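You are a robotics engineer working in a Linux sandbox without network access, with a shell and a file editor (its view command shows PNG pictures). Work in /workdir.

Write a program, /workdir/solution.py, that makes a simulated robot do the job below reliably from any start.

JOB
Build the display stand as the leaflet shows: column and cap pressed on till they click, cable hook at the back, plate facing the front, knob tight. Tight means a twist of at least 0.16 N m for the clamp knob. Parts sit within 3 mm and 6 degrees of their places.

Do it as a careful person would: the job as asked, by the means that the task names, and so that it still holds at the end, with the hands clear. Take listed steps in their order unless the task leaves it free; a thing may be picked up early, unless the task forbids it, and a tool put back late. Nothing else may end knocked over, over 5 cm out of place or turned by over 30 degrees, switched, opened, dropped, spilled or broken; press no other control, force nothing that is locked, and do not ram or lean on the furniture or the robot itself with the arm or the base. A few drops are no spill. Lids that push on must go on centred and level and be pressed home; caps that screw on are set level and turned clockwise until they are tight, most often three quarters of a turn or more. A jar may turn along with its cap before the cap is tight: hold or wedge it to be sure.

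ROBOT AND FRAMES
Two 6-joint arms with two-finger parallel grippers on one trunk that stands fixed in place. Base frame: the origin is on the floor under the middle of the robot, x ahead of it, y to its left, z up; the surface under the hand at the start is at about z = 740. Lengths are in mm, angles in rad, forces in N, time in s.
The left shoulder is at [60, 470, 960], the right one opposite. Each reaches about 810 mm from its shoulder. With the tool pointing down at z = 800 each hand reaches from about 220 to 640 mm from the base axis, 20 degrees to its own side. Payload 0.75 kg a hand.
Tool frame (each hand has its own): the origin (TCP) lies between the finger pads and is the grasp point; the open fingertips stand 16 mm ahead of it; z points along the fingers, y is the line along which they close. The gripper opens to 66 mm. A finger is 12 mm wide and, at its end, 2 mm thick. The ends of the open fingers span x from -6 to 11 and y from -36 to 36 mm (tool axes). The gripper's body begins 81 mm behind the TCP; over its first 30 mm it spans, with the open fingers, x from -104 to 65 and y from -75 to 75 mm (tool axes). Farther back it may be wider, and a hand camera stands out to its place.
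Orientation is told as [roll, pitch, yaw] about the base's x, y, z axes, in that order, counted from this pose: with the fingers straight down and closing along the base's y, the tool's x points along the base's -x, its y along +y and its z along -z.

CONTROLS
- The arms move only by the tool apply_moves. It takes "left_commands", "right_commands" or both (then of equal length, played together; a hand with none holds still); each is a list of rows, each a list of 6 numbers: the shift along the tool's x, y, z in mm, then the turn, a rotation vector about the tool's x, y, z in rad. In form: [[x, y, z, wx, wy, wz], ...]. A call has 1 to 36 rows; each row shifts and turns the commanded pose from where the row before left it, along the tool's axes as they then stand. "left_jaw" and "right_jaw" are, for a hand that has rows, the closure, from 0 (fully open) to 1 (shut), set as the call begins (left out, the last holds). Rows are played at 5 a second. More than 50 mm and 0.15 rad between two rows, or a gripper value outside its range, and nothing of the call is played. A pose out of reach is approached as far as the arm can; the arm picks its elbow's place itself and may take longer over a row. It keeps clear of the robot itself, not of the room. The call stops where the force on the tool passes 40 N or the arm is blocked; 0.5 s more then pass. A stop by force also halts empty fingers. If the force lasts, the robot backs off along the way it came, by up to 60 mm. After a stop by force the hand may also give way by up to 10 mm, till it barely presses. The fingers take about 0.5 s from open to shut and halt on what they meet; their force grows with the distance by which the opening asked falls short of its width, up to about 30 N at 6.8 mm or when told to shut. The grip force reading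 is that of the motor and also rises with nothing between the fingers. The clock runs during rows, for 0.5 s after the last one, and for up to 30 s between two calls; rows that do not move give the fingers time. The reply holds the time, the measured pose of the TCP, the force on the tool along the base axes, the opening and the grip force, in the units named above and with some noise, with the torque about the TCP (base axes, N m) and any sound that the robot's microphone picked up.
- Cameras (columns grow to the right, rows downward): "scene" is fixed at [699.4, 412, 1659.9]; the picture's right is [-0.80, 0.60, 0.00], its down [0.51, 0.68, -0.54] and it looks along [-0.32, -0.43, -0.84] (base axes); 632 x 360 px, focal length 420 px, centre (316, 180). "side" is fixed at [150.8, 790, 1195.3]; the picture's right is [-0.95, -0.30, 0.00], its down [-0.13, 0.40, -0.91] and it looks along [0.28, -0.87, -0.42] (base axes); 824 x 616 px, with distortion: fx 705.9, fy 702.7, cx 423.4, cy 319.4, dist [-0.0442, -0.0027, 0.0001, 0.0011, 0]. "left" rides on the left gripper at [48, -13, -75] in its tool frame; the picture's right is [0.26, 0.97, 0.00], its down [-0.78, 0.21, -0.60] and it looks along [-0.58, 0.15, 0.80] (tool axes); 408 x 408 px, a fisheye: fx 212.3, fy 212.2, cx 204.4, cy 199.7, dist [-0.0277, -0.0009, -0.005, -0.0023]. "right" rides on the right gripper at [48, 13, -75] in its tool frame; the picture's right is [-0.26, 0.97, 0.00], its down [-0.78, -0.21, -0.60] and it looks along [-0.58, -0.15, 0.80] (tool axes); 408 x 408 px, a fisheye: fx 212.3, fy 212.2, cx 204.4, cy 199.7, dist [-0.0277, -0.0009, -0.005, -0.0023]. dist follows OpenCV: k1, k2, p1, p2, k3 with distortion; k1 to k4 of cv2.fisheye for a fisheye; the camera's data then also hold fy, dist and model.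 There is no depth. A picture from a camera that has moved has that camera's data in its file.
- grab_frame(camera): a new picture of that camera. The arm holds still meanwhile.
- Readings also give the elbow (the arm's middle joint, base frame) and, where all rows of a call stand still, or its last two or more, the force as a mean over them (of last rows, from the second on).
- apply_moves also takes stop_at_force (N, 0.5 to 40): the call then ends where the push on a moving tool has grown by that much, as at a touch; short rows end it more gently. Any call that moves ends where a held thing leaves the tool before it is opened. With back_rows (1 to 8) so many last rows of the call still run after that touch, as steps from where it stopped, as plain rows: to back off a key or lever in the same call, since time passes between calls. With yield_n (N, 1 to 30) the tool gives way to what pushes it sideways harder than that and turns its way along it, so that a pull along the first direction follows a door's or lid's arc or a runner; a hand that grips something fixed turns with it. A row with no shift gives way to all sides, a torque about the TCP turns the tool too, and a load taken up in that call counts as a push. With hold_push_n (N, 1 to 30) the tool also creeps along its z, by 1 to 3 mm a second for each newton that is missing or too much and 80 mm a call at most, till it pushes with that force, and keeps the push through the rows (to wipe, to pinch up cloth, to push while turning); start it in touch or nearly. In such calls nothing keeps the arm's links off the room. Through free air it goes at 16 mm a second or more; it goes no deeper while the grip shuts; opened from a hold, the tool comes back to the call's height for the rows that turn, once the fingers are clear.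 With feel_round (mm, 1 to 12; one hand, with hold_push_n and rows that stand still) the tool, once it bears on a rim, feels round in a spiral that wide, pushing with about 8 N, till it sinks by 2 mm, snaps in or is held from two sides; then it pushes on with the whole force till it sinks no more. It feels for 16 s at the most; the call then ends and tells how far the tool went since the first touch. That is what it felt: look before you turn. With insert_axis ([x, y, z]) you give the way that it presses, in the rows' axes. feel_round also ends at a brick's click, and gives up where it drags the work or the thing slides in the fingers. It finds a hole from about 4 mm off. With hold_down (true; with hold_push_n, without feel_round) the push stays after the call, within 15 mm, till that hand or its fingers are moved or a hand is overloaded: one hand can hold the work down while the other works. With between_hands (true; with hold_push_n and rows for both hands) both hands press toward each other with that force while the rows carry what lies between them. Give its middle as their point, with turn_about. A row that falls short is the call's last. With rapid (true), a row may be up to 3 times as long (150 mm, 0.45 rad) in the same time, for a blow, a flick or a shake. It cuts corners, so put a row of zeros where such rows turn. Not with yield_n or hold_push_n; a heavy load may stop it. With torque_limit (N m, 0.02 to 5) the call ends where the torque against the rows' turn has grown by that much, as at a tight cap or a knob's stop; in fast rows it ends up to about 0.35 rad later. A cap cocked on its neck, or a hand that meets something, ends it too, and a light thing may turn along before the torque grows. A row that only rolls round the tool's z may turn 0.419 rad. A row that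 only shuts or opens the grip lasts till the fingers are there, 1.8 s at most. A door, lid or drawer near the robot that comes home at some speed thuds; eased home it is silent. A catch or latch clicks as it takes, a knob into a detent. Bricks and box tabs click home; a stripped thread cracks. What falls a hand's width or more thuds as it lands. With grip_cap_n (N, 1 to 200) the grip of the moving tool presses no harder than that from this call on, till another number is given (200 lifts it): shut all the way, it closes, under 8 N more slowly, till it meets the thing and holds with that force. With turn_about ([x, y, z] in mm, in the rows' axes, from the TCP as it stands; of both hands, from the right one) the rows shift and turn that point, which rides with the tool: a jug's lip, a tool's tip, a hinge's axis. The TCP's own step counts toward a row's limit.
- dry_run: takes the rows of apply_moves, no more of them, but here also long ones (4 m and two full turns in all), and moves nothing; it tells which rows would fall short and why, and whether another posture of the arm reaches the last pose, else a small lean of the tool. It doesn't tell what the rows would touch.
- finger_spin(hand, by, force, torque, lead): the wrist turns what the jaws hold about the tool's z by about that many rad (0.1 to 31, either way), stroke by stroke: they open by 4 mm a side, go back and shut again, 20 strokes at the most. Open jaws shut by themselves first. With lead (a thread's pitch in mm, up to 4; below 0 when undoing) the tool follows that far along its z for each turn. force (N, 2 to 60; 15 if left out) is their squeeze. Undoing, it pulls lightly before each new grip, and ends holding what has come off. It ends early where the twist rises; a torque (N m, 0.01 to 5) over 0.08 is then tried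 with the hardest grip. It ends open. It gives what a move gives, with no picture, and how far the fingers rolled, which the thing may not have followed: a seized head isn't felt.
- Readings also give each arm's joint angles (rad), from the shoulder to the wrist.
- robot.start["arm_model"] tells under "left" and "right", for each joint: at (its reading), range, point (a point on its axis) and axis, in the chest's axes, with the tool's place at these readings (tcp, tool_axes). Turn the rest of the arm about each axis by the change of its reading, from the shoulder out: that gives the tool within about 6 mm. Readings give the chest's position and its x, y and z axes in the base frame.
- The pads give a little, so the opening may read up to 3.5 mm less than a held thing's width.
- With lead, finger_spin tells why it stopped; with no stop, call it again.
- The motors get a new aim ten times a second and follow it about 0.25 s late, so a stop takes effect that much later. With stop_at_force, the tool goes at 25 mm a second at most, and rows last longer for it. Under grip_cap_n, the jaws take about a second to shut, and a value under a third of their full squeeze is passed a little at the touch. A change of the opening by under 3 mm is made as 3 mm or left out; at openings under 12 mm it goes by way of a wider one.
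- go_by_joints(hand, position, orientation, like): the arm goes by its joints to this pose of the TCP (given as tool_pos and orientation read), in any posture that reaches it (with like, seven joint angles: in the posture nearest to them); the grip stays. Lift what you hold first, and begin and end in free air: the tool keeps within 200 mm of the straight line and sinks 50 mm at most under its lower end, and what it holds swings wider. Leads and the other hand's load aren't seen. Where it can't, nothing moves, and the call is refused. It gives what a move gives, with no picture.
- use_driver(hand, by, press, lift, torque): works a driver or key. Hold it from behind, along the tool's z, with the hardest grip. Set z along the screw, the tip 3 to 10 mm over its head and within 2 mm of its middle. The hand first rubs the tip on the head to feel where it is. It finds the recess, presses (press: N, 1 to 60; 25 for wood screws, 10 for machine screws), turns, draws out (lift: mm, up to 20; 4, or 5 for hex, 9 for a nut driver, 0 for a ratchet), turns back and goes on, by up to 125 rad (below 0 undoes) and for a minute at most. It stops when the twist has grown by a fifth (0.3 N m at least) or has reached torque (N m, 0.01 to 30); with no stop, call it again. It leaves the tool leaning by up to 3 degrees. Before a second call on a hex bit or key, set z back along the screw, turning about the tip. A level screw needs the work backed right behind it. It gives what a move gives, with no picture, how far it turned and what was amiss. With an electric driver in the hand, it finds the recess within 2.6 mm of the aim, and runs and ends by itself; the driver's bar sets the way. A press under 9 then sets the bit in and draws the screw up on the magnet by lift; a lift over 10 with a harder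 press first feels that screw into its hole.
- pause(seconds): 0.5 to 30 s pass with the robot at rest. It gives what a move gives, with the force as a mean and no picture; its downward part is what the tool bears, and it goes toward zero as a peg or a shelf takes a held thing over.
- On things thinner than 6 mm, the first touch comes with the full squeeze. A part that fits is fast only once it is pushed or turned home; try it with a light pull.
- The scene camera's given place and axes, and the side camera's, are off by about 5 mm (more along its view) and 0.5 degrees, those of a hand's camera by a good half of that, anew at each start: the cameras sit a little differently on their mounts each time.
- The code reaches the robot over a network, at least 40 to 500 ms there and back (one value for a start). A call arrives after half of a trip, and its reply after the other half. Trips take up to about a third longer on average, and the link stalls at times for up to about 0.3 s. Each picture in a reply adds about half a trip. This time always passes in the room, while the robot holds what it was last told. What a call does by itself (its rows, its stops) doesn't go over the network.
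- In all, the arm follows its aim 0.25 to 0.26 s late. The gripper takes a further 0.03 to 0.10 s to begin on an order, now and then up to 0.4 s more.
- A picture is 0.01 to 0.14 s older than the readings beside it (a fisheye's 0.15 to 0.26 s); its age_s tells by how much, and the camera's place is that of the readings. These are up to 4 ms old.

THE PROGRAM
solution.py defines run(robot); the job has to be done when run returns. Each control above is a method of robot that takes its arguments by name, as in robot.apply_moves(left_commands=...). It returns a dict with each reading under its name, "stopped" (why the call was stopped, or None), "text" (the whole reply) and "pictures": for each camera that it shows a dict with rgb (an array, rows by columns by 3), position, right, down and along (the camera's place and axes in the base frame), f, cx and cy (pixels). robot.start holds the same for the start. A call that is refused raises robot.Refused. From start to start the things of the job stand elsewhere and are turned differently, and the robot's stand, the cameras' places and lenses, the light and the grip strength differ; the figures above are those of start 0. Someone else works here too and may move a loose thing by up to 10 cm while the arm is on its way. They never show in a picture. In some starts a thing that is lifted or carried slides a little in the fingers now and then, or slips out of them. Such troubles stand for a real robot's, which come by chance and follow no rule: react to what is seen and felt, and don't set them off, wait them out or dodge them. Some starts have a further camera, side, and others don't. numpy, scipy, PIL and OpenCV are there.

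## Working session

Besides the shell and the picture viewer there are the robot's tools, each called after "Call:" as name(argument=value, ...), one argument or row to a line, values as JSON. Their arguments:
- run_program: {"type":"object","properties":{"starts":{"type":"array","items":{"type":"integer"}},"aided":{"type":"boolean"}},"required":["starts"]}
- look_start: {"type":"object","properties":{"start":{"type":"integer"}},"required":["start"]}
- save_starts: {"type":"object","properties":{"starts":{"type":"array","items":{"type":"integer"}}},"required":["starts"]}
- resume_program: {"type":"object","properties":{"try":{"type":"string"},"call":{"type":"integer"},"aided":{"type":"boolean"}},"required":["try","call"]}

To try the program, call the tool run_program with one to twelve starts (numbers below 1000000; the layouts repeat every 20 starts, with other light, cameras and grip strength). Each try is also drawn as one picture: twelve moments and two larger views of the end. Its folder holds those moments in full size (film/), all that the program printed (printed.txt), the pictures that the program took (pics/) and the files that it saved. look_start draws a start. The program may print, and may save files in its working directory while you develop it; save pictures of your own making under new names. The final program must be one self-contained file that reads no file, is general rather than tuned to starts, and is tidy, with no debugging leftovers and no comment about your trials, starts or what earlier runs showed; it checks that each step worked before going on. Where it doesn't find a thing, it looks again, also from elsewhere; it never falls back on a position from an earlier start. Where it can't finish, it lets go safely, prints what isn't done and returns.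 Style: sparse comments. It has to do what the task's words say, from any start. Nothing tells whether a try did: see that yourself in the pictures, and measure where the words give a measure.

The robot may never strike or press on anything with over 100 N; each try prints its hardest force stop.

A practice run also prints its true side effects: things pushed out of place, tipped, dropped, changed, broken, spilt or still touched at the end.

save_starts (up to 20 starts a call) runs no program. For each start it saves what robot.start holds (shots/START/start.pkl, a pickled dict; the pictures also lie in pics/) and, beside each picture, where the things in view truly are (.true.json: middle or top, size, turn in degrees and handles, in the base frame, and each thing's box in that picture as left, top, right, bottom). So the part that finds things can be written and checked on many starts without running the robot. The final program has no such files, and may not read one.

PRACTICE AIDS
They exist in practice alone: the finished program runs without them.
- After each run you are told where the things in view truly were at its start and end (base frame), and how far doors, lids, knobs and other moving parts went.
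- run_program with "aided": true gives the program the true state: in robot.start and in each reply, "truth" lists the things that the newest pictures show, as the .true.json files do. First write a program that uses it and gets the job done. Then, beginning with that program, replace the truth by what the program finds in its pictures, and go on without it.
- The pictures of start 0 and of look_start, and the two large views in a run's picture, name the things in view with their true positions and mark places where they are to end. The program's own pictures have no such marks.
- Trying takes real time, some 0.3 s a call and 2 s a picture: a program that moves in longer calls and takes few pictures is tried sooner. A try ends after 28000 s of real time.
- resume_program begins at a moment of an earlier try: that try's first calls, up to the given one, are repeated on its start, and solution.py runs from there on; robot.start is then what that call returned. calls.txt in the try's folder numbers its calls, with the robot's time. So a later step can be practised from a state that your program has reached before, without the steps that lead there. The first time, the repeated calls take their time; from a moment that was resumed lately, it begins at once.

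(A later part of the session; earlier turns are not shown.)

View /workdir/pics/a.png

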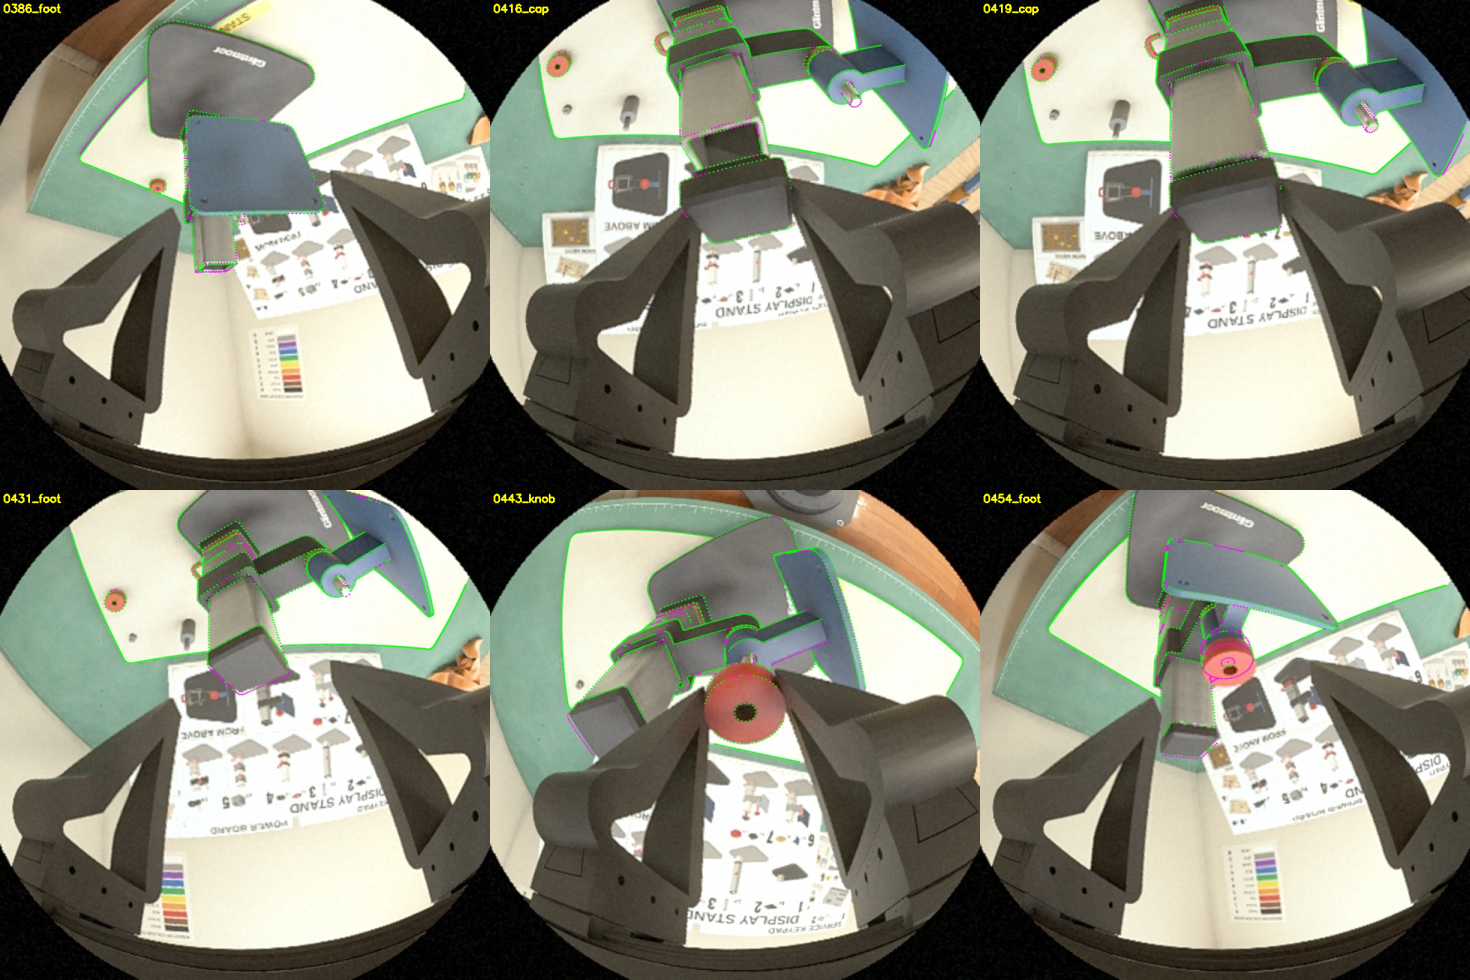

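```bash
cd /workdir && grep -n "learn r" runs/025_start13/printed.txt | awk '{print $1,$0}' | sed -e 's/side.*bias/bias/' -e 's/lag.*//' | cut -d' ' -f2- | awk 'NR>70' | awk 'NR%4==0' | cut -c1-110 | head -60; sed -n '575,585p' runs/025_start13/printed.txt | cut -c1-260; sed -n '403,405p' runs/025_start13/calls.txt | cut -c1-200
```

```text
467:[320]         learn r short [ 2.  3.  0.  6. -3.  2.] bias [ 3. -9. -2. -5. -3.  4.] 
521:[359]         learn r short [ -3. -12.   4.  -1.  -5.  -1.] bias [ 2.  1. -3. -5. -3.  5.] 
550:[380]         learn r short [-11. -14.  12.  10.  -6.  -9.] bias [-1. -1. -6. -1.  6.  1.] 
558:[388]         learn r short [ -1.   8. -16.   2.   9.   1.] bias [ 4.  0. -0. -9.  3.  1.] 
571:[396]         learn r short [-3. -5.  3.  4.  2. -5.] bias [ 2. -9. 12. -2. -4.  2.] 
602:[422]         learn r short [-1. -1.  1. -0.  8.  3.] bias [ 1. -0. -8. -4.  4.  2.] 
626:[439]         learn r short [ 5.  2. -9. -4. -2. -0.] bias [ 4. -1. -8. -3. -0. -0.] 
660:[468]         learn r short [-10. -10.   2.   6.   0.  -5.] bias [ -3.   1. -11.  -4.   9.  -1.] 
680:[484]         learn r short [ 6. -7. 17. -4. -5. 12.] bias [ 2.  0. -3.  5.  3. -6.] 
701:[502]         learn r short [-16.  20.  15.  20.   5. -18.] bias [-14.   8.  17.  12.   3. -11.] 
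711:[509]         learn r short [  0.  20.   2. -20.   1.   5.] bias [  7.  40.  20. -21.  -2.  14.] 
731:[526]         learn r short [ -6.  20.  -3.  11.   6. -10.] bias [ -5.  40.  38. -11.  -3.   1.] 
747:[542]         learn r short [  9.  20.   1. -20.  -2.   6.] bias [  4.  40.  38. -20.  -4.   2.] 
762:[550]         learn r short [ 20.  20. -20. -20.  20.  20.] bias [ -4.  40.  13. -30.  14.  18.] 
780:[568]         learn r short [ 15.  20.   6. -20.  -1.   3.] bias [  9.  40.  40. -28.   0.   6.] 
790:[576]         learn r short [-20.  20.  19.  20.  -9. -20.] bias [ 13.  40.  14. -40.  19.  19.] 
800:[583]         learn r short [ 0. 20.  7.  5. -5. -2.] bias [ -3.  40.  40. -12.  -1.   1.] 
820:[600]         learn r short [-2. 20.  2.  4.  2. -2.] bias [-6. 40. 40. -8. -2. -1.] 
836:[616]         learn r short [  7.  20. -20. -20.  18.   7.] bias [  1.  40.  21. -17.  11.   2.] 
846:[623]         learn r short [-1. 20. -2. -2.  5.  2.] bias [  5.  40.  22. -21.  11.   6.] 
866:[640]         learn r short [ -1.  20.   0.  20.  -4. -20.] bias [-17.  40.  12.   5.   8. -15.] 
882:[656]         learn r short [ 5. 20.  0.  7. -1. -1.] bias [-12.  40.  12.  22.   7. -24.] 
910:[677]         learn r short [ -1.  20.  14.  -5. -11.  -2.] bias [-1. 40. 25. -4.  6.  1.] 
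926:[693]         learn r short [ -4.  20. -16.  13.   6.  -9.] bias [-6. 40. 10.  1. 10. -2.] 
936:[700]         learn r short [ -5.  20.   7. -16.   2.   0.] bias [ 10.  40.  18. -30.   3.  20.] 
956:[717]         learn r short [-7. 20.  5. 19.  1. -8.] bias [ -6.  40.  29. -15.   3.   8.] 
972:[733]         learn r short [ 20.  20. -20. -20.   5.  20.] bias [ 16.  40.  11. -22.   7.  19.] 
982:[740]         learn r short [-0. 20.  3.  4. -5. -4.] bias [-5. 40. 29. -9.  6.  5.] 
1004:[757]         learn r short [ -2.  20.  -5.  13.   2. -10.] bias [-10.  40.   5.  11.  16.  -9.] 
1025:[776]         learn r short [-20.  20.  20.  16. -20. -11.] bias [16. 40.  8. -6. 20. 11.] 
1033:[784]         learn r short [ -2.  20. -20. -16.  20.  14.] bias [ 24.  40.  23. -37.   6.  27.] 
1046:[792]         learn r short [ -5.  20.  13.   5. -14. -11.] bias [ -1.  40.  39. -10.  -2.  10.] 
1062:[808]         learn r short [ 11.  20. -20. -16.  20.  10.] bias [ 10.  40.  20. -18.  13.  15.] 
1072:[815]         learn r short [-2. 20. -2. -1. -4.  4.] bias [ 11.  40.  24. -23.   3.  19.] 
1092:[832]         learn r short [ -1.  20.   4.  20.  -1. -20.] bias [-7. 40.  2. -3. 13. -1.] 
1108:[848]         learn r short [ 20.  20. -18. -20.  20.  20.] bias [ 11.  40. -10.   0.  27.  -0.] 
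[400]     exert 15 d [-4.   3.   3.1] F [-1.2, 0.2, 24.4]
[401]     exert 19 d [-4.   2.9  3.2] F [-2.3, -2.8, 28.9]
[402]     exert 22 d [-3.9  2.8  3.3] F [-4.2, -4.7, 32.2]
[403]    >> stopped in row 2 (right hand): the force on the tool passed its limit at 42 N (the readings are from after the stop); the commanded pose is now the measured one
[403]     exert 25 d [-3.8  4.3  3.6] F [0.6, 1.0, 0.1]
[404]     withdraw right
[405] == cap real 4223 sim 1006
[406]         learn r short [ -0.   8. -17.  -2.   1.  -5.] side [ 1. -1.  1. -1. -1. -1.] bias [ 2. -2. -3. -3. -4. -1.] lag [ 5. 10.  8.  3.  2.  4.]
[407]     refit foot 0.87 moved [0.2 0.1 0.0 0.0 0.0 -0.1]
[407]     seen on post cap 0.66 (-0.2,-0.1,193.7 y-0.2 t0.4) true[390.0, -108.0, 963.0] y15 t0 mine[ 397. -105.  965.]
[407]   press_with_tips cap
403 1001.4 s apply_moves
404 1002.5 s apply_moves
405 1005.6 s apply_moves
```

```bash
cd /workdir; ls; wc -l src/*; cat build.py; nproc
```

```text
D.json
build.py
colours.pkl
dev.py
ed.py
exp
lay
ld.py
o1.txt
o2.txt
old
pics
rp.py
runs
sets2.pkl
shots
show.py
solution.py
src
start0
t1.py
t10.py
t11.py
t12.py
t13.py
t14.py
t15.py
t16.py
t17.py
t18.py
t19.py
t2.py
t3.py
t4.py
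t5.py
t6.py
t7.py
t8.py
t9.py
truth.py
undist.py
   192 src/arm.py
   221 src/belief.py
   379 src/find.py
   152 src/geo.py
    24 src/head.py
   327 src/job.py
    91 src/kin.py
   112 src/parts.py
   360 src/plan.py
   141 src/room.py
   179 src/shape.py
   105 src/view.py
   200 src/work.py
  2483 total
import os,sys
ORDER='head geo shape parts view belief arm room find plan work job'.split()
def source(mods=None):
    return ''.join(open(f'/workdir/src/{m}.py').read() for m in (mods or ORDER) if os.path.exists(f'/workdir/src/{m}.py'))
if __name__=='__main__' and sys.argv[0].endswith('build.py'):
    s=source()+''.join('\n\n'+open(f'/workdir/exp/{e}.py').read() for e in sys.argv[1:])
    compile(s,'solution.py','exec'); open('/workdir/solution.py','w').write(s.rstrip()+'\n')
2
```

```bash
cd /workdir; cat src/head.py src/geo.py src/shape.py src/parts.py
```

```text
"""Builds the display stand with two arms, guided by the cameras on their hands."""
import contextlib
import functools
import itertools

import cv2
import numpy as np
from scipy import ndimage
from scipy.spatial import ConvexHull
from scipy.spatial.transform import Rotation

TABLE, BOARD_TOP = 740.0, 748.0
UP = np.array([0.0, 0.0, 1.0])
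DOWN = np.diag([-1.0, 1.0, -1.0])


class Trouble(Exception):
    """A step did not work out as planned."""


class Defeat(Exception):
    """The job cannot be finished."""


# Geometry

def unit(v):
    v = np.asarray(v, float)
    return v / (np.linalg.norm(v, axis=-1, keepdims=True) + 1e-12)


def norm(v):
    return np.linalg.norm(v, axis=-1)


def dot(a, b):
    return np.einsum("...i,...i->...", a, b)


def wrap(a, period=2 * np.pi):
    return (a + period / 2) % period - period / 2


def about(axis, angle):
    i, j = (axis + 1) % 3, (axis + 2) % 3
    R = np.zeros(np.shape(angle) + (3, 3))
    R[..., axis, axis] = 1
    R[..., i, i] = R[..., j, j] = np.cos(angle)
    R[..., j, i], R[..., i, j] = np.sin(angle), -np.sin(angle)
    return R


def rx(angle):
    return about(0, angle)


def ry(angle):
    return about(1, angle)


def rz(angle):
    return about(2, angle)


def rotvec(w):
    return Rotation.from_rotvec(np.array(w, float)).as_matrix()


def pose(p=(0, 0, 0), R=np.eye(3)):
    T = np.zeros(np.broadcast_shapes(np.shape(p)[:-1], R.shape[:-2]) + (4, 4))
    T[..., :3, :3], T[..., :3, 3], T[..., 3, 3] = R, p, 1
    return T


def inv(T):
    R = np.swapaxes(T[..., :3, :3], -1, -2)
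    return pose(-(R @ T[..., :3, 3:])[..., 0], R)


def apply(T, P):
    shift = T[..., :3, 3] if np.ndim(P) == 1 else T[..., None, :3, 3]
    return np.asarray(P, float) @ np.swapaxes(T[..., :3, :3], -1, -2) + shift


def difference(A, B):
    D = inv(A) @ B
    return np.concatenate([D[..., :3, 3], Rotation.from_matrix(D[..., :3, :3]).as_rotvec()], -1)


def moved(T, d):
    return T @ pose(d[..., :3], rotvec(d[..., 3:]))


def raised(T, height):
    return pose(np.multiply.outer(height, UP)) @ T


def backed(T, distance):
    return T @ pose(np.multiply.outer(distance, -UP))


def adjoint(T):
    R = T[:3, :3]
    return np.block([[R, np.cross(T[:3, 3], R.T).T], [np.zeros((3, 3)), R]])


def heading(T):
    return np.arctan2(T[..., 1, 0], T[..., 0, 0])


def lean(T):
    return np.arccos(np.clip(T[..., 2, 2], -1, 1))


def aim(p, yaw=0.0, tilt=0.0):
    """A tool pose whose fingers point down, and by the tilt toward the yaw."""
    return pose(p, rz(yaw) @ ry(-np.asarray(tilt)) @ DOWN)


def line(A, B, step=8.0, turn=0.06):
    d = difference(A, B)
    count = int(max(norm(d[:3]) / step, norm(d[3:]) / turn)) + 1
    return moved(A, np.linspace(0, 1, count + 1)[1:, None] * d)


# Arm kinematics

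UPPER, FORE, HAND, ELBOW_OFFSET = 305.9, 300.0, 199.7, 0.197
WRIST_TO_TOOL = np.array([[0.0, 0, 1], [0, 1, 0], [-1, 0, 0]])
SIDE = {"left": -1.0, "right": 1.0}
LOWEST = np.array([-2.9, -1.7, ELBOW_OFFSET + 0.3, -2.9, -1.7, -2.93])
HIGHEST = np.array([2.9, 1.17, 2.85, 2.9, 2.1, 2.93])


def shoulder(hand):
    return np.array([60.0, -470.0 * SIDE[hand], 960.0])


def links(hand, q):
    """The poses of the forearm, at the elbow, and of the tool."""
    s = SIDE[hand]
    plane = rz(s * q[..., 0])
    elbow = shoulder(hand) + (plane @ ry(q[..., 1] + ELBOW_OFFSET))[..., 2] * UPPER
    fore = plane @ ry(q[..., 1] + q[..., 2] - np.pi / 2)
    R = fore @ rx(s * q[..., 3]) @ ry(q[..., 4]) @ rx(s * q[..., 5]) @ WRIST_TO_TOOL
    return pose(elbow, fore), pose(elbow + fore[..., 0] * FORE + R[..., 2] * HAND, R)


def forward(hand, q):
    return links(hand, q)[1]


def inverse(hand, T, near=None):
    """Joint angles for tool poses; out of reach, the elbow comes out straight."""
    s = SIDE[hand]
    w = T[..., :3, 3] - T[..., :3, 2] * HAND - shoulder(hand)
    d = norm(w).clip(20, UPPER + FORE - 1e-6)
    azimuth = np.arctan2(w[..., 1], w[..., 0])
    bend = np.pi - np.arccos((UPPER ** 2 + FORE ** 2 - d * d) / (2 * UPPER * FORE))
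    rise = np.arcsin(unit(w)[..., 2]) + np.arccos((UPPER ** 2 + d * d - FORE ** 2) / (2 * UPPER * d))
    M = np.swapaxes(rz(azimuth) @ ry(bend - rise), -1, -2) @ T[..., :3, :3] @ WRIST_TO_TOOL.T
    q = np.stack([s * azimuth, np.pi / 2 - ELBOW_OFFSET - rise, bend + ELBOW_OFFSET,
                  s * np.arctan2(M[..., 1, 0], -M[..., 2, 0]), np.arccos(np.clip(M[..., 0, 0], -1, 1)),
                  s * np.arctan2(M[..., 0, 1], M[..., 0, 2])], -1)
    flip = np.abs(q[..., 3]) > 2.2 if near is None else np.abs(q[..., 3] - near[..., 3]) > np.pi / 2
    return np.where(flip[..., None], wrap(q * [1, 1, 1, 1, -1, 1] + [0, 0, 0, np.pi, 0, np.pi]), q)


def strain(q, lenient=False):
    """A cost that grows toward a stretched arm or a straight wrist, and is infinite beyond the joints' range."""
    cost = 8 * np.clip(0.8 - q[..., 2], 0, None) ** 2 + 25 * np.clip(0.45 - np.abs(q[..., 4]), 0, None) ** 2
    cost = cost + 0.03 * (q[..., 3] ** 2 + q[..., 5] ** 2) + 0.3 * (q[..., 4] < 0)
    margin = lenient * np.array([0, 0, 0.17, 0, 0, 0.08])
    return np.where(((q > LOWEST - margin) & (q < HIGHEST + margin)).all(-1), cost, np.inf)


# Shapes

def rect(x0, x1, y0, y1, r=0.0):
    e = 1e-3
    return np.array([[x1 - r + e, y0 + r], [x1 - r + e, y1 - r + e], [x0 + r, y1 - r + e], [x0 + r, y0 + r]])


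def square(size, r=0.0):
    return rect(-size / 2, size / 2, -size / 2, size / 2, r)


def planes_of(points):
    return np.unique(ConvexHull(points).equations.round(4), axis=0)


def lift(xy, z):
    xy = np.asarray(xy, float)
    return np.concatenate([xy, np.full(xy.shape[:-1] + (1,), float(z))], -1)


def side_normals(core):
    d = unit(np.roll(core, -1, 0) - core)
    return np.c_[d[:, 1], -d[:, 0]]


def corner_arcs(core, count):
    """For each corner of a polygon, outward directions that sweep round it."""
    n = side_normals(core)
    a1 = np.arctan2(n[:, 1], n[:, 0])
    a0 = np.roll(a1, 1)
    a = a0[:, None] + ((a1 - a0) % (2 * np.pi))[:, None] * np.asarray(count)
    return np.stack([np.cos(a), np.sin(a)], -1)


class Shape:
    """Convex pieces (some with a bore) and points along their rounded edges."""

    def __init__(self, step=1.5):
        self.step = step
        self.pieces, self.corners, self.rows = [], [], []

    def solid(self, points, bore=None):
        self.pieces.append((planes_of(points), bore))
        self.corners.append(np.asarray(points, float))

    def edge(self, a, b, n1, n2, radius=0.0, weight=1.0):
        a, b = np.asarray(a, float), np.asarray(b, float)
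        length = np.linalg.norm(b - a)
        count = int(round(length / self.step))
        for f in (np.arange(count) + 0.5) / max(count, 1):
            self.rows.append(np.r_[a + f * (b - a), (b - a) / length, unit(n1), unit(n2), radius, weight])

    def rim(self, core, r, z, up, slope, fillet, weight, inward=False, frame=np.eye(4), painted=False):
        normals = side_normals(core)
        spots = []
        for a, b, n in zip(core, np.roll(core, -1, 0), normals):
            count = int(round(np.linalg.norm(b - a) / self.step))
            spots += [(a + (b - a) * (i + 0.5) / count + r * n, n) for i in range(count)]
        count = int(round(r * np.pi / 2 / self.step))
        if count:
            for c, arc in zip(core, corner_arcs(core, (np.arange(count) + 0.5) / count)):
                spots += [(c + r * n, n) for n in arc]
        for p, n in spots:
            side = unit(lift(-n if inward else n, slope))
            top = unit(side + 0.05 * UP) if painted else up * UP
            a = lift(p, z) - fillet * (side + top) / (1 + side @ top)
            R = frame[:3, :3]
            self.rows.append(np.r_[apply(frame, a), R @ [-n[1], n[0], 0], R @ side, R @ top, fillet, weight])

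    def prism(self, core, r, z0, z1, taper=0.0, fillet=0.7, bore=None, rims=(1.0, 1.0), sides=1.0, frame=np.eye(4)):
        """A polygon grown by r, between two heights; its top is narrower by taper on each side."""
        normals = side_normals(core)
        before = np.roll(normals, 1, 0)
        round_one = np.ptp(core, axis=0).max() < 0.1
        top = core if round_one else core - taper * (normals + before) / (1 + dot(normals, before))[:, None]
        r_top = r - taper if round_one else r
        slope = taper / (z1 - z0)
        arcs = corner_arcs(core, np.linspace(0, 1, 5 if r > 5 else 3))
        points = np.concatenate([lift(core[:, None] + r * arcs, z0), lift(top[:, None] + r_top * arcs, z1)])
        hole = None
        if bore is not None:
            around = (bore[0][:, None] + bore[1] * corner_arcs(bore[0], np.linspace(0, 1, 4))).reshape(-1, 2)
            hole = planes_of(apply(frame, np.r_[lift(around, z0 - 50), lift(around, z1 + 50)]))
        self.solid(apply(frame, points.reshape(-1, 3)), hole)
        for ring, radius, z, up, weight in ((core, r, z0, -1, rims[0]), (top, r_top, z1, 1, rims[1])):
            if weight:
                self.rim(ring, radius, z, up, slope, fillet, weight, frame=frame)
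                if bore is not None:
                    self.rim(bore[0], bore[1], z, up, 0.0, min(fillet, 0.5), weight, True, frame)
        if sides:
            R = frame[:3, :3]
            for a, b, n1, n2 in zip(core, top, before, normals):
                self.edge(apply(frame, lift(a, z0 + fillet)), apply(frame, lift(b, z1 - fillet)),
                          R @ lift(n1, slope), R @ lift(n2, slope), (r + r_top) / 2, sides)

    def wire(self, path, radius):
        path = np.asarray(path, float)
        for a, b in zip(path, path[1:]):
            out, up = unit(np.cross(b - a, [0, 0, 1])), np.array([0, 0, 1.0])
            for n1, n2 in ((out, up), (up, -out), (-out, -up), (-up, out)):
                self.edge(a, b, n1, n2, radius)
            self.solid([end + 0.9 * radius * n for end in (a, b) for n in (out, up, -out, -up)])

    def box(self, x0, x1, y0, y1, z0, z1):
        self.solid(list(itertools.product((x0, x1), (y0, y1), (z0, z1))))

    def done(self):
        E = np.array(self.rows).reshape(-1, 14)
        n1, n2, r = E[:, 6:9], E[:, 9:12], E[:, 12:13]
        buried = [self.distance(E[:, :3] + a * (r + 0.4) - 0.3 * b) < 0 for a, b in ((n1, n2), (n2, n1))]
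        E = E[~buried[0] & ~buried[1]]
        self.axis, self.along, self.n1, self.n2 = E[:, 0:3], E[:, 3:6], E[:, 6:9], E[:, 9:12]
        self.radius, self.weight = E[:, 12], E[:, 13]
        self.points = np.concatenate(self.corners)
        self.centre, self.half = (self.points.min(0) + self.points.max(0)) / 2, np.ptp(self.points, axis=0) / 2
        self.reach = np.linalg.norm(self.points - self.centre, axis=1).max()
        return self

    def blocked(self, P, eye, margin=0.0):
        """Which of the straight lines from the points P to the eye pass through this shape."""
        hit = np.zeros(len(P), bool)
        margin = np.reshape(margin, (-1, 1))
        for planes, bore in self.pieces:
            t0, t1 = span(planes, P, eye, margin)
            inside = t0 < t1
            if bore is not None and inside.any():
                s0, s1 = span(bore, P, eye, -margin)
                inside &= (t0 < s0) | (t1 > s1)
            hit |= inside
        return hit

    def distance(self, P):
        """Roughly how far the points lie outside the shape."""
        best = np.full(P.shape[:-1], np.inf)
        for planes, bore in self.pieces:
            d = (P @ planes[:, :3].T + planes[:, 3]).max(-1)
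            if bore is not None:
                d = np.maximum(d, -(P @ bore[:, :3].T + bore[:, 3]).max(-1))
            best = np.minimum(best, d)
        return best

    def skin(self, spacing):
        """Points spread over the surface."""
        spots = []
        for corners in self.corners:
            for a, b, c in corners[ConvexHull(corners).simplices]:
                n = int(max(norm(a - b), norm(b - c), norm(c - a)) / (0.6 * spacing)) + 1
                i, j = np.triu_indices(n + 1)
                spots.append(a + np.outer(i, b - a) / n + np.outer(j - i, c - a) / n)
        spots = np.concatenate([self.points] + spots)
        return spots[np.unique(np.floor(spots / spacing), axis=0, return_index=True)[1]]

    def outline(self, eye, stride=1):
        """The edge points seen from the eye: place, direction, outward side, weight, whether a contour."""
        k = slice(stride // 2, None, stride)
        a, t, n1, n2, r, w = self.axis[k], self.along[k], self.n1[k], self.n2[k], self.radius[k], self.weight[k]
        v = eye - a
        front1, front2 = dot(n1, v) > r, dot(n2, v) > r
        contour = front1 != front2
        keep = contour | (front1 & front2 & (r < 1.6))
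        a, t, n1, n2, r, w, v, contour = (x[keep] for x in (a, t, n1, n2, r, w, v, contour))
        v = v - dot(v, t)[:, None] * t
        sine = np.clip(r / (np.linalg.norm(v, axis=1) + 1e-9), 0, 1)[:, None]
        m = unit(np.cross(t, v))
        m *= np.sign(dot(m, n1 + n2))[:, None]
        m = np.where(contour[:, None], m * np.sqrt(1 - sine ** 2) + unit(v) * sine, unit(n1 + n2))
        p = a + r[:, None] * m
        keep = ~self.blocked(p + m * (0.25 + 0.45 * np.minimum(r, 1.6))[:, None], eye)
        return p[keep], t[keep], m[keep], w[keep], contour[keep]


def span(planes, P, eye, margin):
    start = P @ planes[:, :3].T + planes[:, 3] - margin
    rate = (eye - P) @ planes[:, :3].T
    rate = np.where(np.abs(rate) < 1e-9, 1e-9, rate)
    t = -start / rate
    return np.where(rate < 0, t, 0).max(1).clip(0, None), np.where(rate > 0, t, 1).min(1).clip(None, 1)


# The parts, in mm: each has its origin at the bottom of its bore or stub, and x toward the stand's front

FOOT_TOP, STUB_TOP, COLUMN_LENGTH, STUD_X, STUD_TOP = 14.0, 56.0, 200.0, 70.0, 79.0
# In how many turns about its upright axis a part looks the same
TURNS = {"foot": 1, "column": 4, "boot": 4, "clip": 1, "spacer": 4, "arm": 1, "washer": 12, "plate": 1, "cap": 4,
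         "knob": 12}
REVERSIBLE = ("spacer", "washer")


def disc(r):
    return square(2 * r, r), r


def sleeve(width, height, r=4.5, taper=0.0):
    s = Shape()
    s.prism(square(width, r), r, 0, height, taper=taper, bore=(square(37.5, 0.5), 0.5))
    return s


def make_shapes():
    s = {name: Shape() for name in ("column", "washer", "plate", "cap", "knob")}
    s["board"] = Shape(3.0)
    s["board"].prism(rect(-150.2, 150.2, -320.4, 320.4, 13), 13, -8, 0, fillet=1.0, rims=(0.3, 1), sides=0)
    s["foot"] = Shape(2.0)
    s["foot"].prism(np.array([[119.5, -78.3], [119.5, 78.3], [-9.4, 49.4], [-9.4, -49.4]]), 25.5, 0, FOOT_TOP,
                    fillet=3.0, rims=(0.4, 1))
    s["foot"].prism(square(28.7, 0.3), 0.3, FOOT_TOP, 48.2, fillet=0.1, rims=(0.5, 0))
    s["foot"].prism(square(28.7, 0.3), 0.3, 48.2, STUB_TOP, taper=1.75, fillet=0.1, rims=(0, 1))
    bore = square(29.3, 0.5), 0.5
    s["column"].prism(square(36, 4), 4, 0, COLUMN_LENGTH, fillet=0.3, bore=bore)
    s["column"].rim(square(36, 4), 4, 12, 1, 0, 0, 1, painted=True)
    s["boot"] = sleeve(56.4, 19.8, taper=5.0)
    s["clip"] = sleeve(47, 14)
    s["clip"].wire(lift([[-23.5, -12], [-42, -12], [-47.4, -6.4], [-47.4, 6.4], [-42, 12], [-32, 12]], 7), 2.8)
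    s["spacer"] = sleeve(45, 35, 4.2)
    s["arm"] = sleeve(49, 34.2)
    s["arm"].prism(rect(22, STUD_X, -13, 13, 0.1), 0.1, 0, 34.2, sides=0)
    s["arm"].prism(square(26, 13) + [STUD_X, 0], 13, 0, 34.2)
    s["arm"].prism(square(7.2, 3.6) + [STUD_X, 0], 3.6, 34.2, STUD_TOP, rims=(0, 1))
    s["washer"].prism(*disc(12.9), 0, 5, bore=disc(4.3))
    s["plate"].prism(*disc(12.9), 0, 26.2, bore=disc(4.1))
    s["plate"].prism(rect(7, 46, -7, 7, 0.5), 0.5, 0, 26.2, sides=0)
    s["plate"].prism(square(92, 9), 9, 45, 48.2, frame=pose([0, 0, 13.2], ry(np.pi / 2)), fillet=0.5)
    s["cap"].prism(square(27, 1), 1, 0, 6, rims=(0.5, 0))
    s["cap"].prism(square(37, 3.7), 3.7, 6, 18, fillet=2.0)
    s["knob"].prism(*disc(15.7), 5, 17, bore=disc(3.9))
    s["knob"].prism(*disc(9), 0, 5, bore=disc(3.9), rims=(0.3, 0), sides=0)
    return {name: shape.done() for name, shape in s.items()}


def make_finger():
    """One finger, with y counted from its gripping face."""
    s = Shape()
    s.solid([[7.6, 0, 16], [-1.1, 0, 15.4], [7.6, 1.5, 16], [-1.1, 1.5, 15.4], [10.1, 3.95, 12], [-25.1, 6.9, -52],
             [19.5, 6, -40], [19.5, 26, -40], [-22, 7.5, -60], [-22, 26, -60], [20, 8, -60], [20, 26, -60]])
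    s.solid([[x, y, z] for y in (7.5, 26.5) for x, z in ((19, -40), (26, -46), (29.5, -52), (28, -58), (19, -62))])
    s.box(-18, 21, 8, 26.5, -81, -60)
    return s.done()


def make_gripper():
    s = Shape()
    for box in ((-22, 24, -75, 75, -100, -78), (36, 66, -28, 28, -98, -70),
                (-104, -58, -22, 22, -135, -92), (-60, -20, -15, 15, -135, -105),
                (-25, 30, -30, 30, -160, -100), (-25, 25, -25, 25, -220, -160)):
        s.box(*box)
    return s.done()


def finger_edges(width):
    s = Shape(1.0)
    s.corners = [FINGER.points]
    for side in (1, -1):
        for a, b, n1, n2, weight in (([7.6, 0.05, 16], [-1.1, 0, 15.4], [0, -1, 0], [0, 0, 1], 2),
                                     ([-1.75, 0.37, 12], [-25.1, 6.9, -52], [0, -1, 0.1], [-1, 0, 0.3], 1),
                                     ([10.1, 3.95, 12], [17.5, 20.1, -25], [1, 0, 0.2], [0, 1, 0.3], 1)):
            flip, shift = np.array([1, side, 1]), np.array([0, width / 2, 0])
            s.edge((a + shift) * flip, (b + shift) * flip, n1 * flip, n2 * flip, weight=weight)
    return s.done()


def block(*box):
    s = Shape()
    s.box(*box)
    return s.done()


def inner_middle(shape):
    points = shape.centre + shape.half * np.random.default_rng(0).uniform(-1, 1, (20000, 3))
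    return points[shape.distance(points) < 0].mean(0)


def ways_to_lie(kind):
    """The poses in which a part can lie on level ground, with its middle over the origin; the upright one first."""
    planes, middle = planes_of(SHAPES[kind].points), MIDDLES[kind]
    found = {}
    for plane in planes[np.argsort(planes[:, 2])]:
        down, height = plane[:3], -plane @ np.r_[middle, 1]
        R = Rotation.align_vectors([-UP], [down])[0].as_matrix()
        around = middle + (rz(np.arange(8) * np.pi / 4) @ [2, 0, -height]) @ R
        if (around @ planes[:, :3].T + planes[:, 3]).max() < 0.02:
            key = tuple(down.round(1) + 0.0) if TURNS[kind] == 1 else round(down[2], 1)
            found.setdefault(key, pose(height * UP, R) @ pose(-middle))
    return [T for T in found.values() if T[2, 2] > -0.9 or kind not in REVERSIBLE]


SHAPES = make_shapes()
MIDDLES = {kind: inner_middle(shape) for kind, shape in SHAPES.items()}
RESTS = {kind: ways_to_lie(kind) for kind in TURNS}
FINGER, GRIPPER = make_finger(), make_gripper()
```

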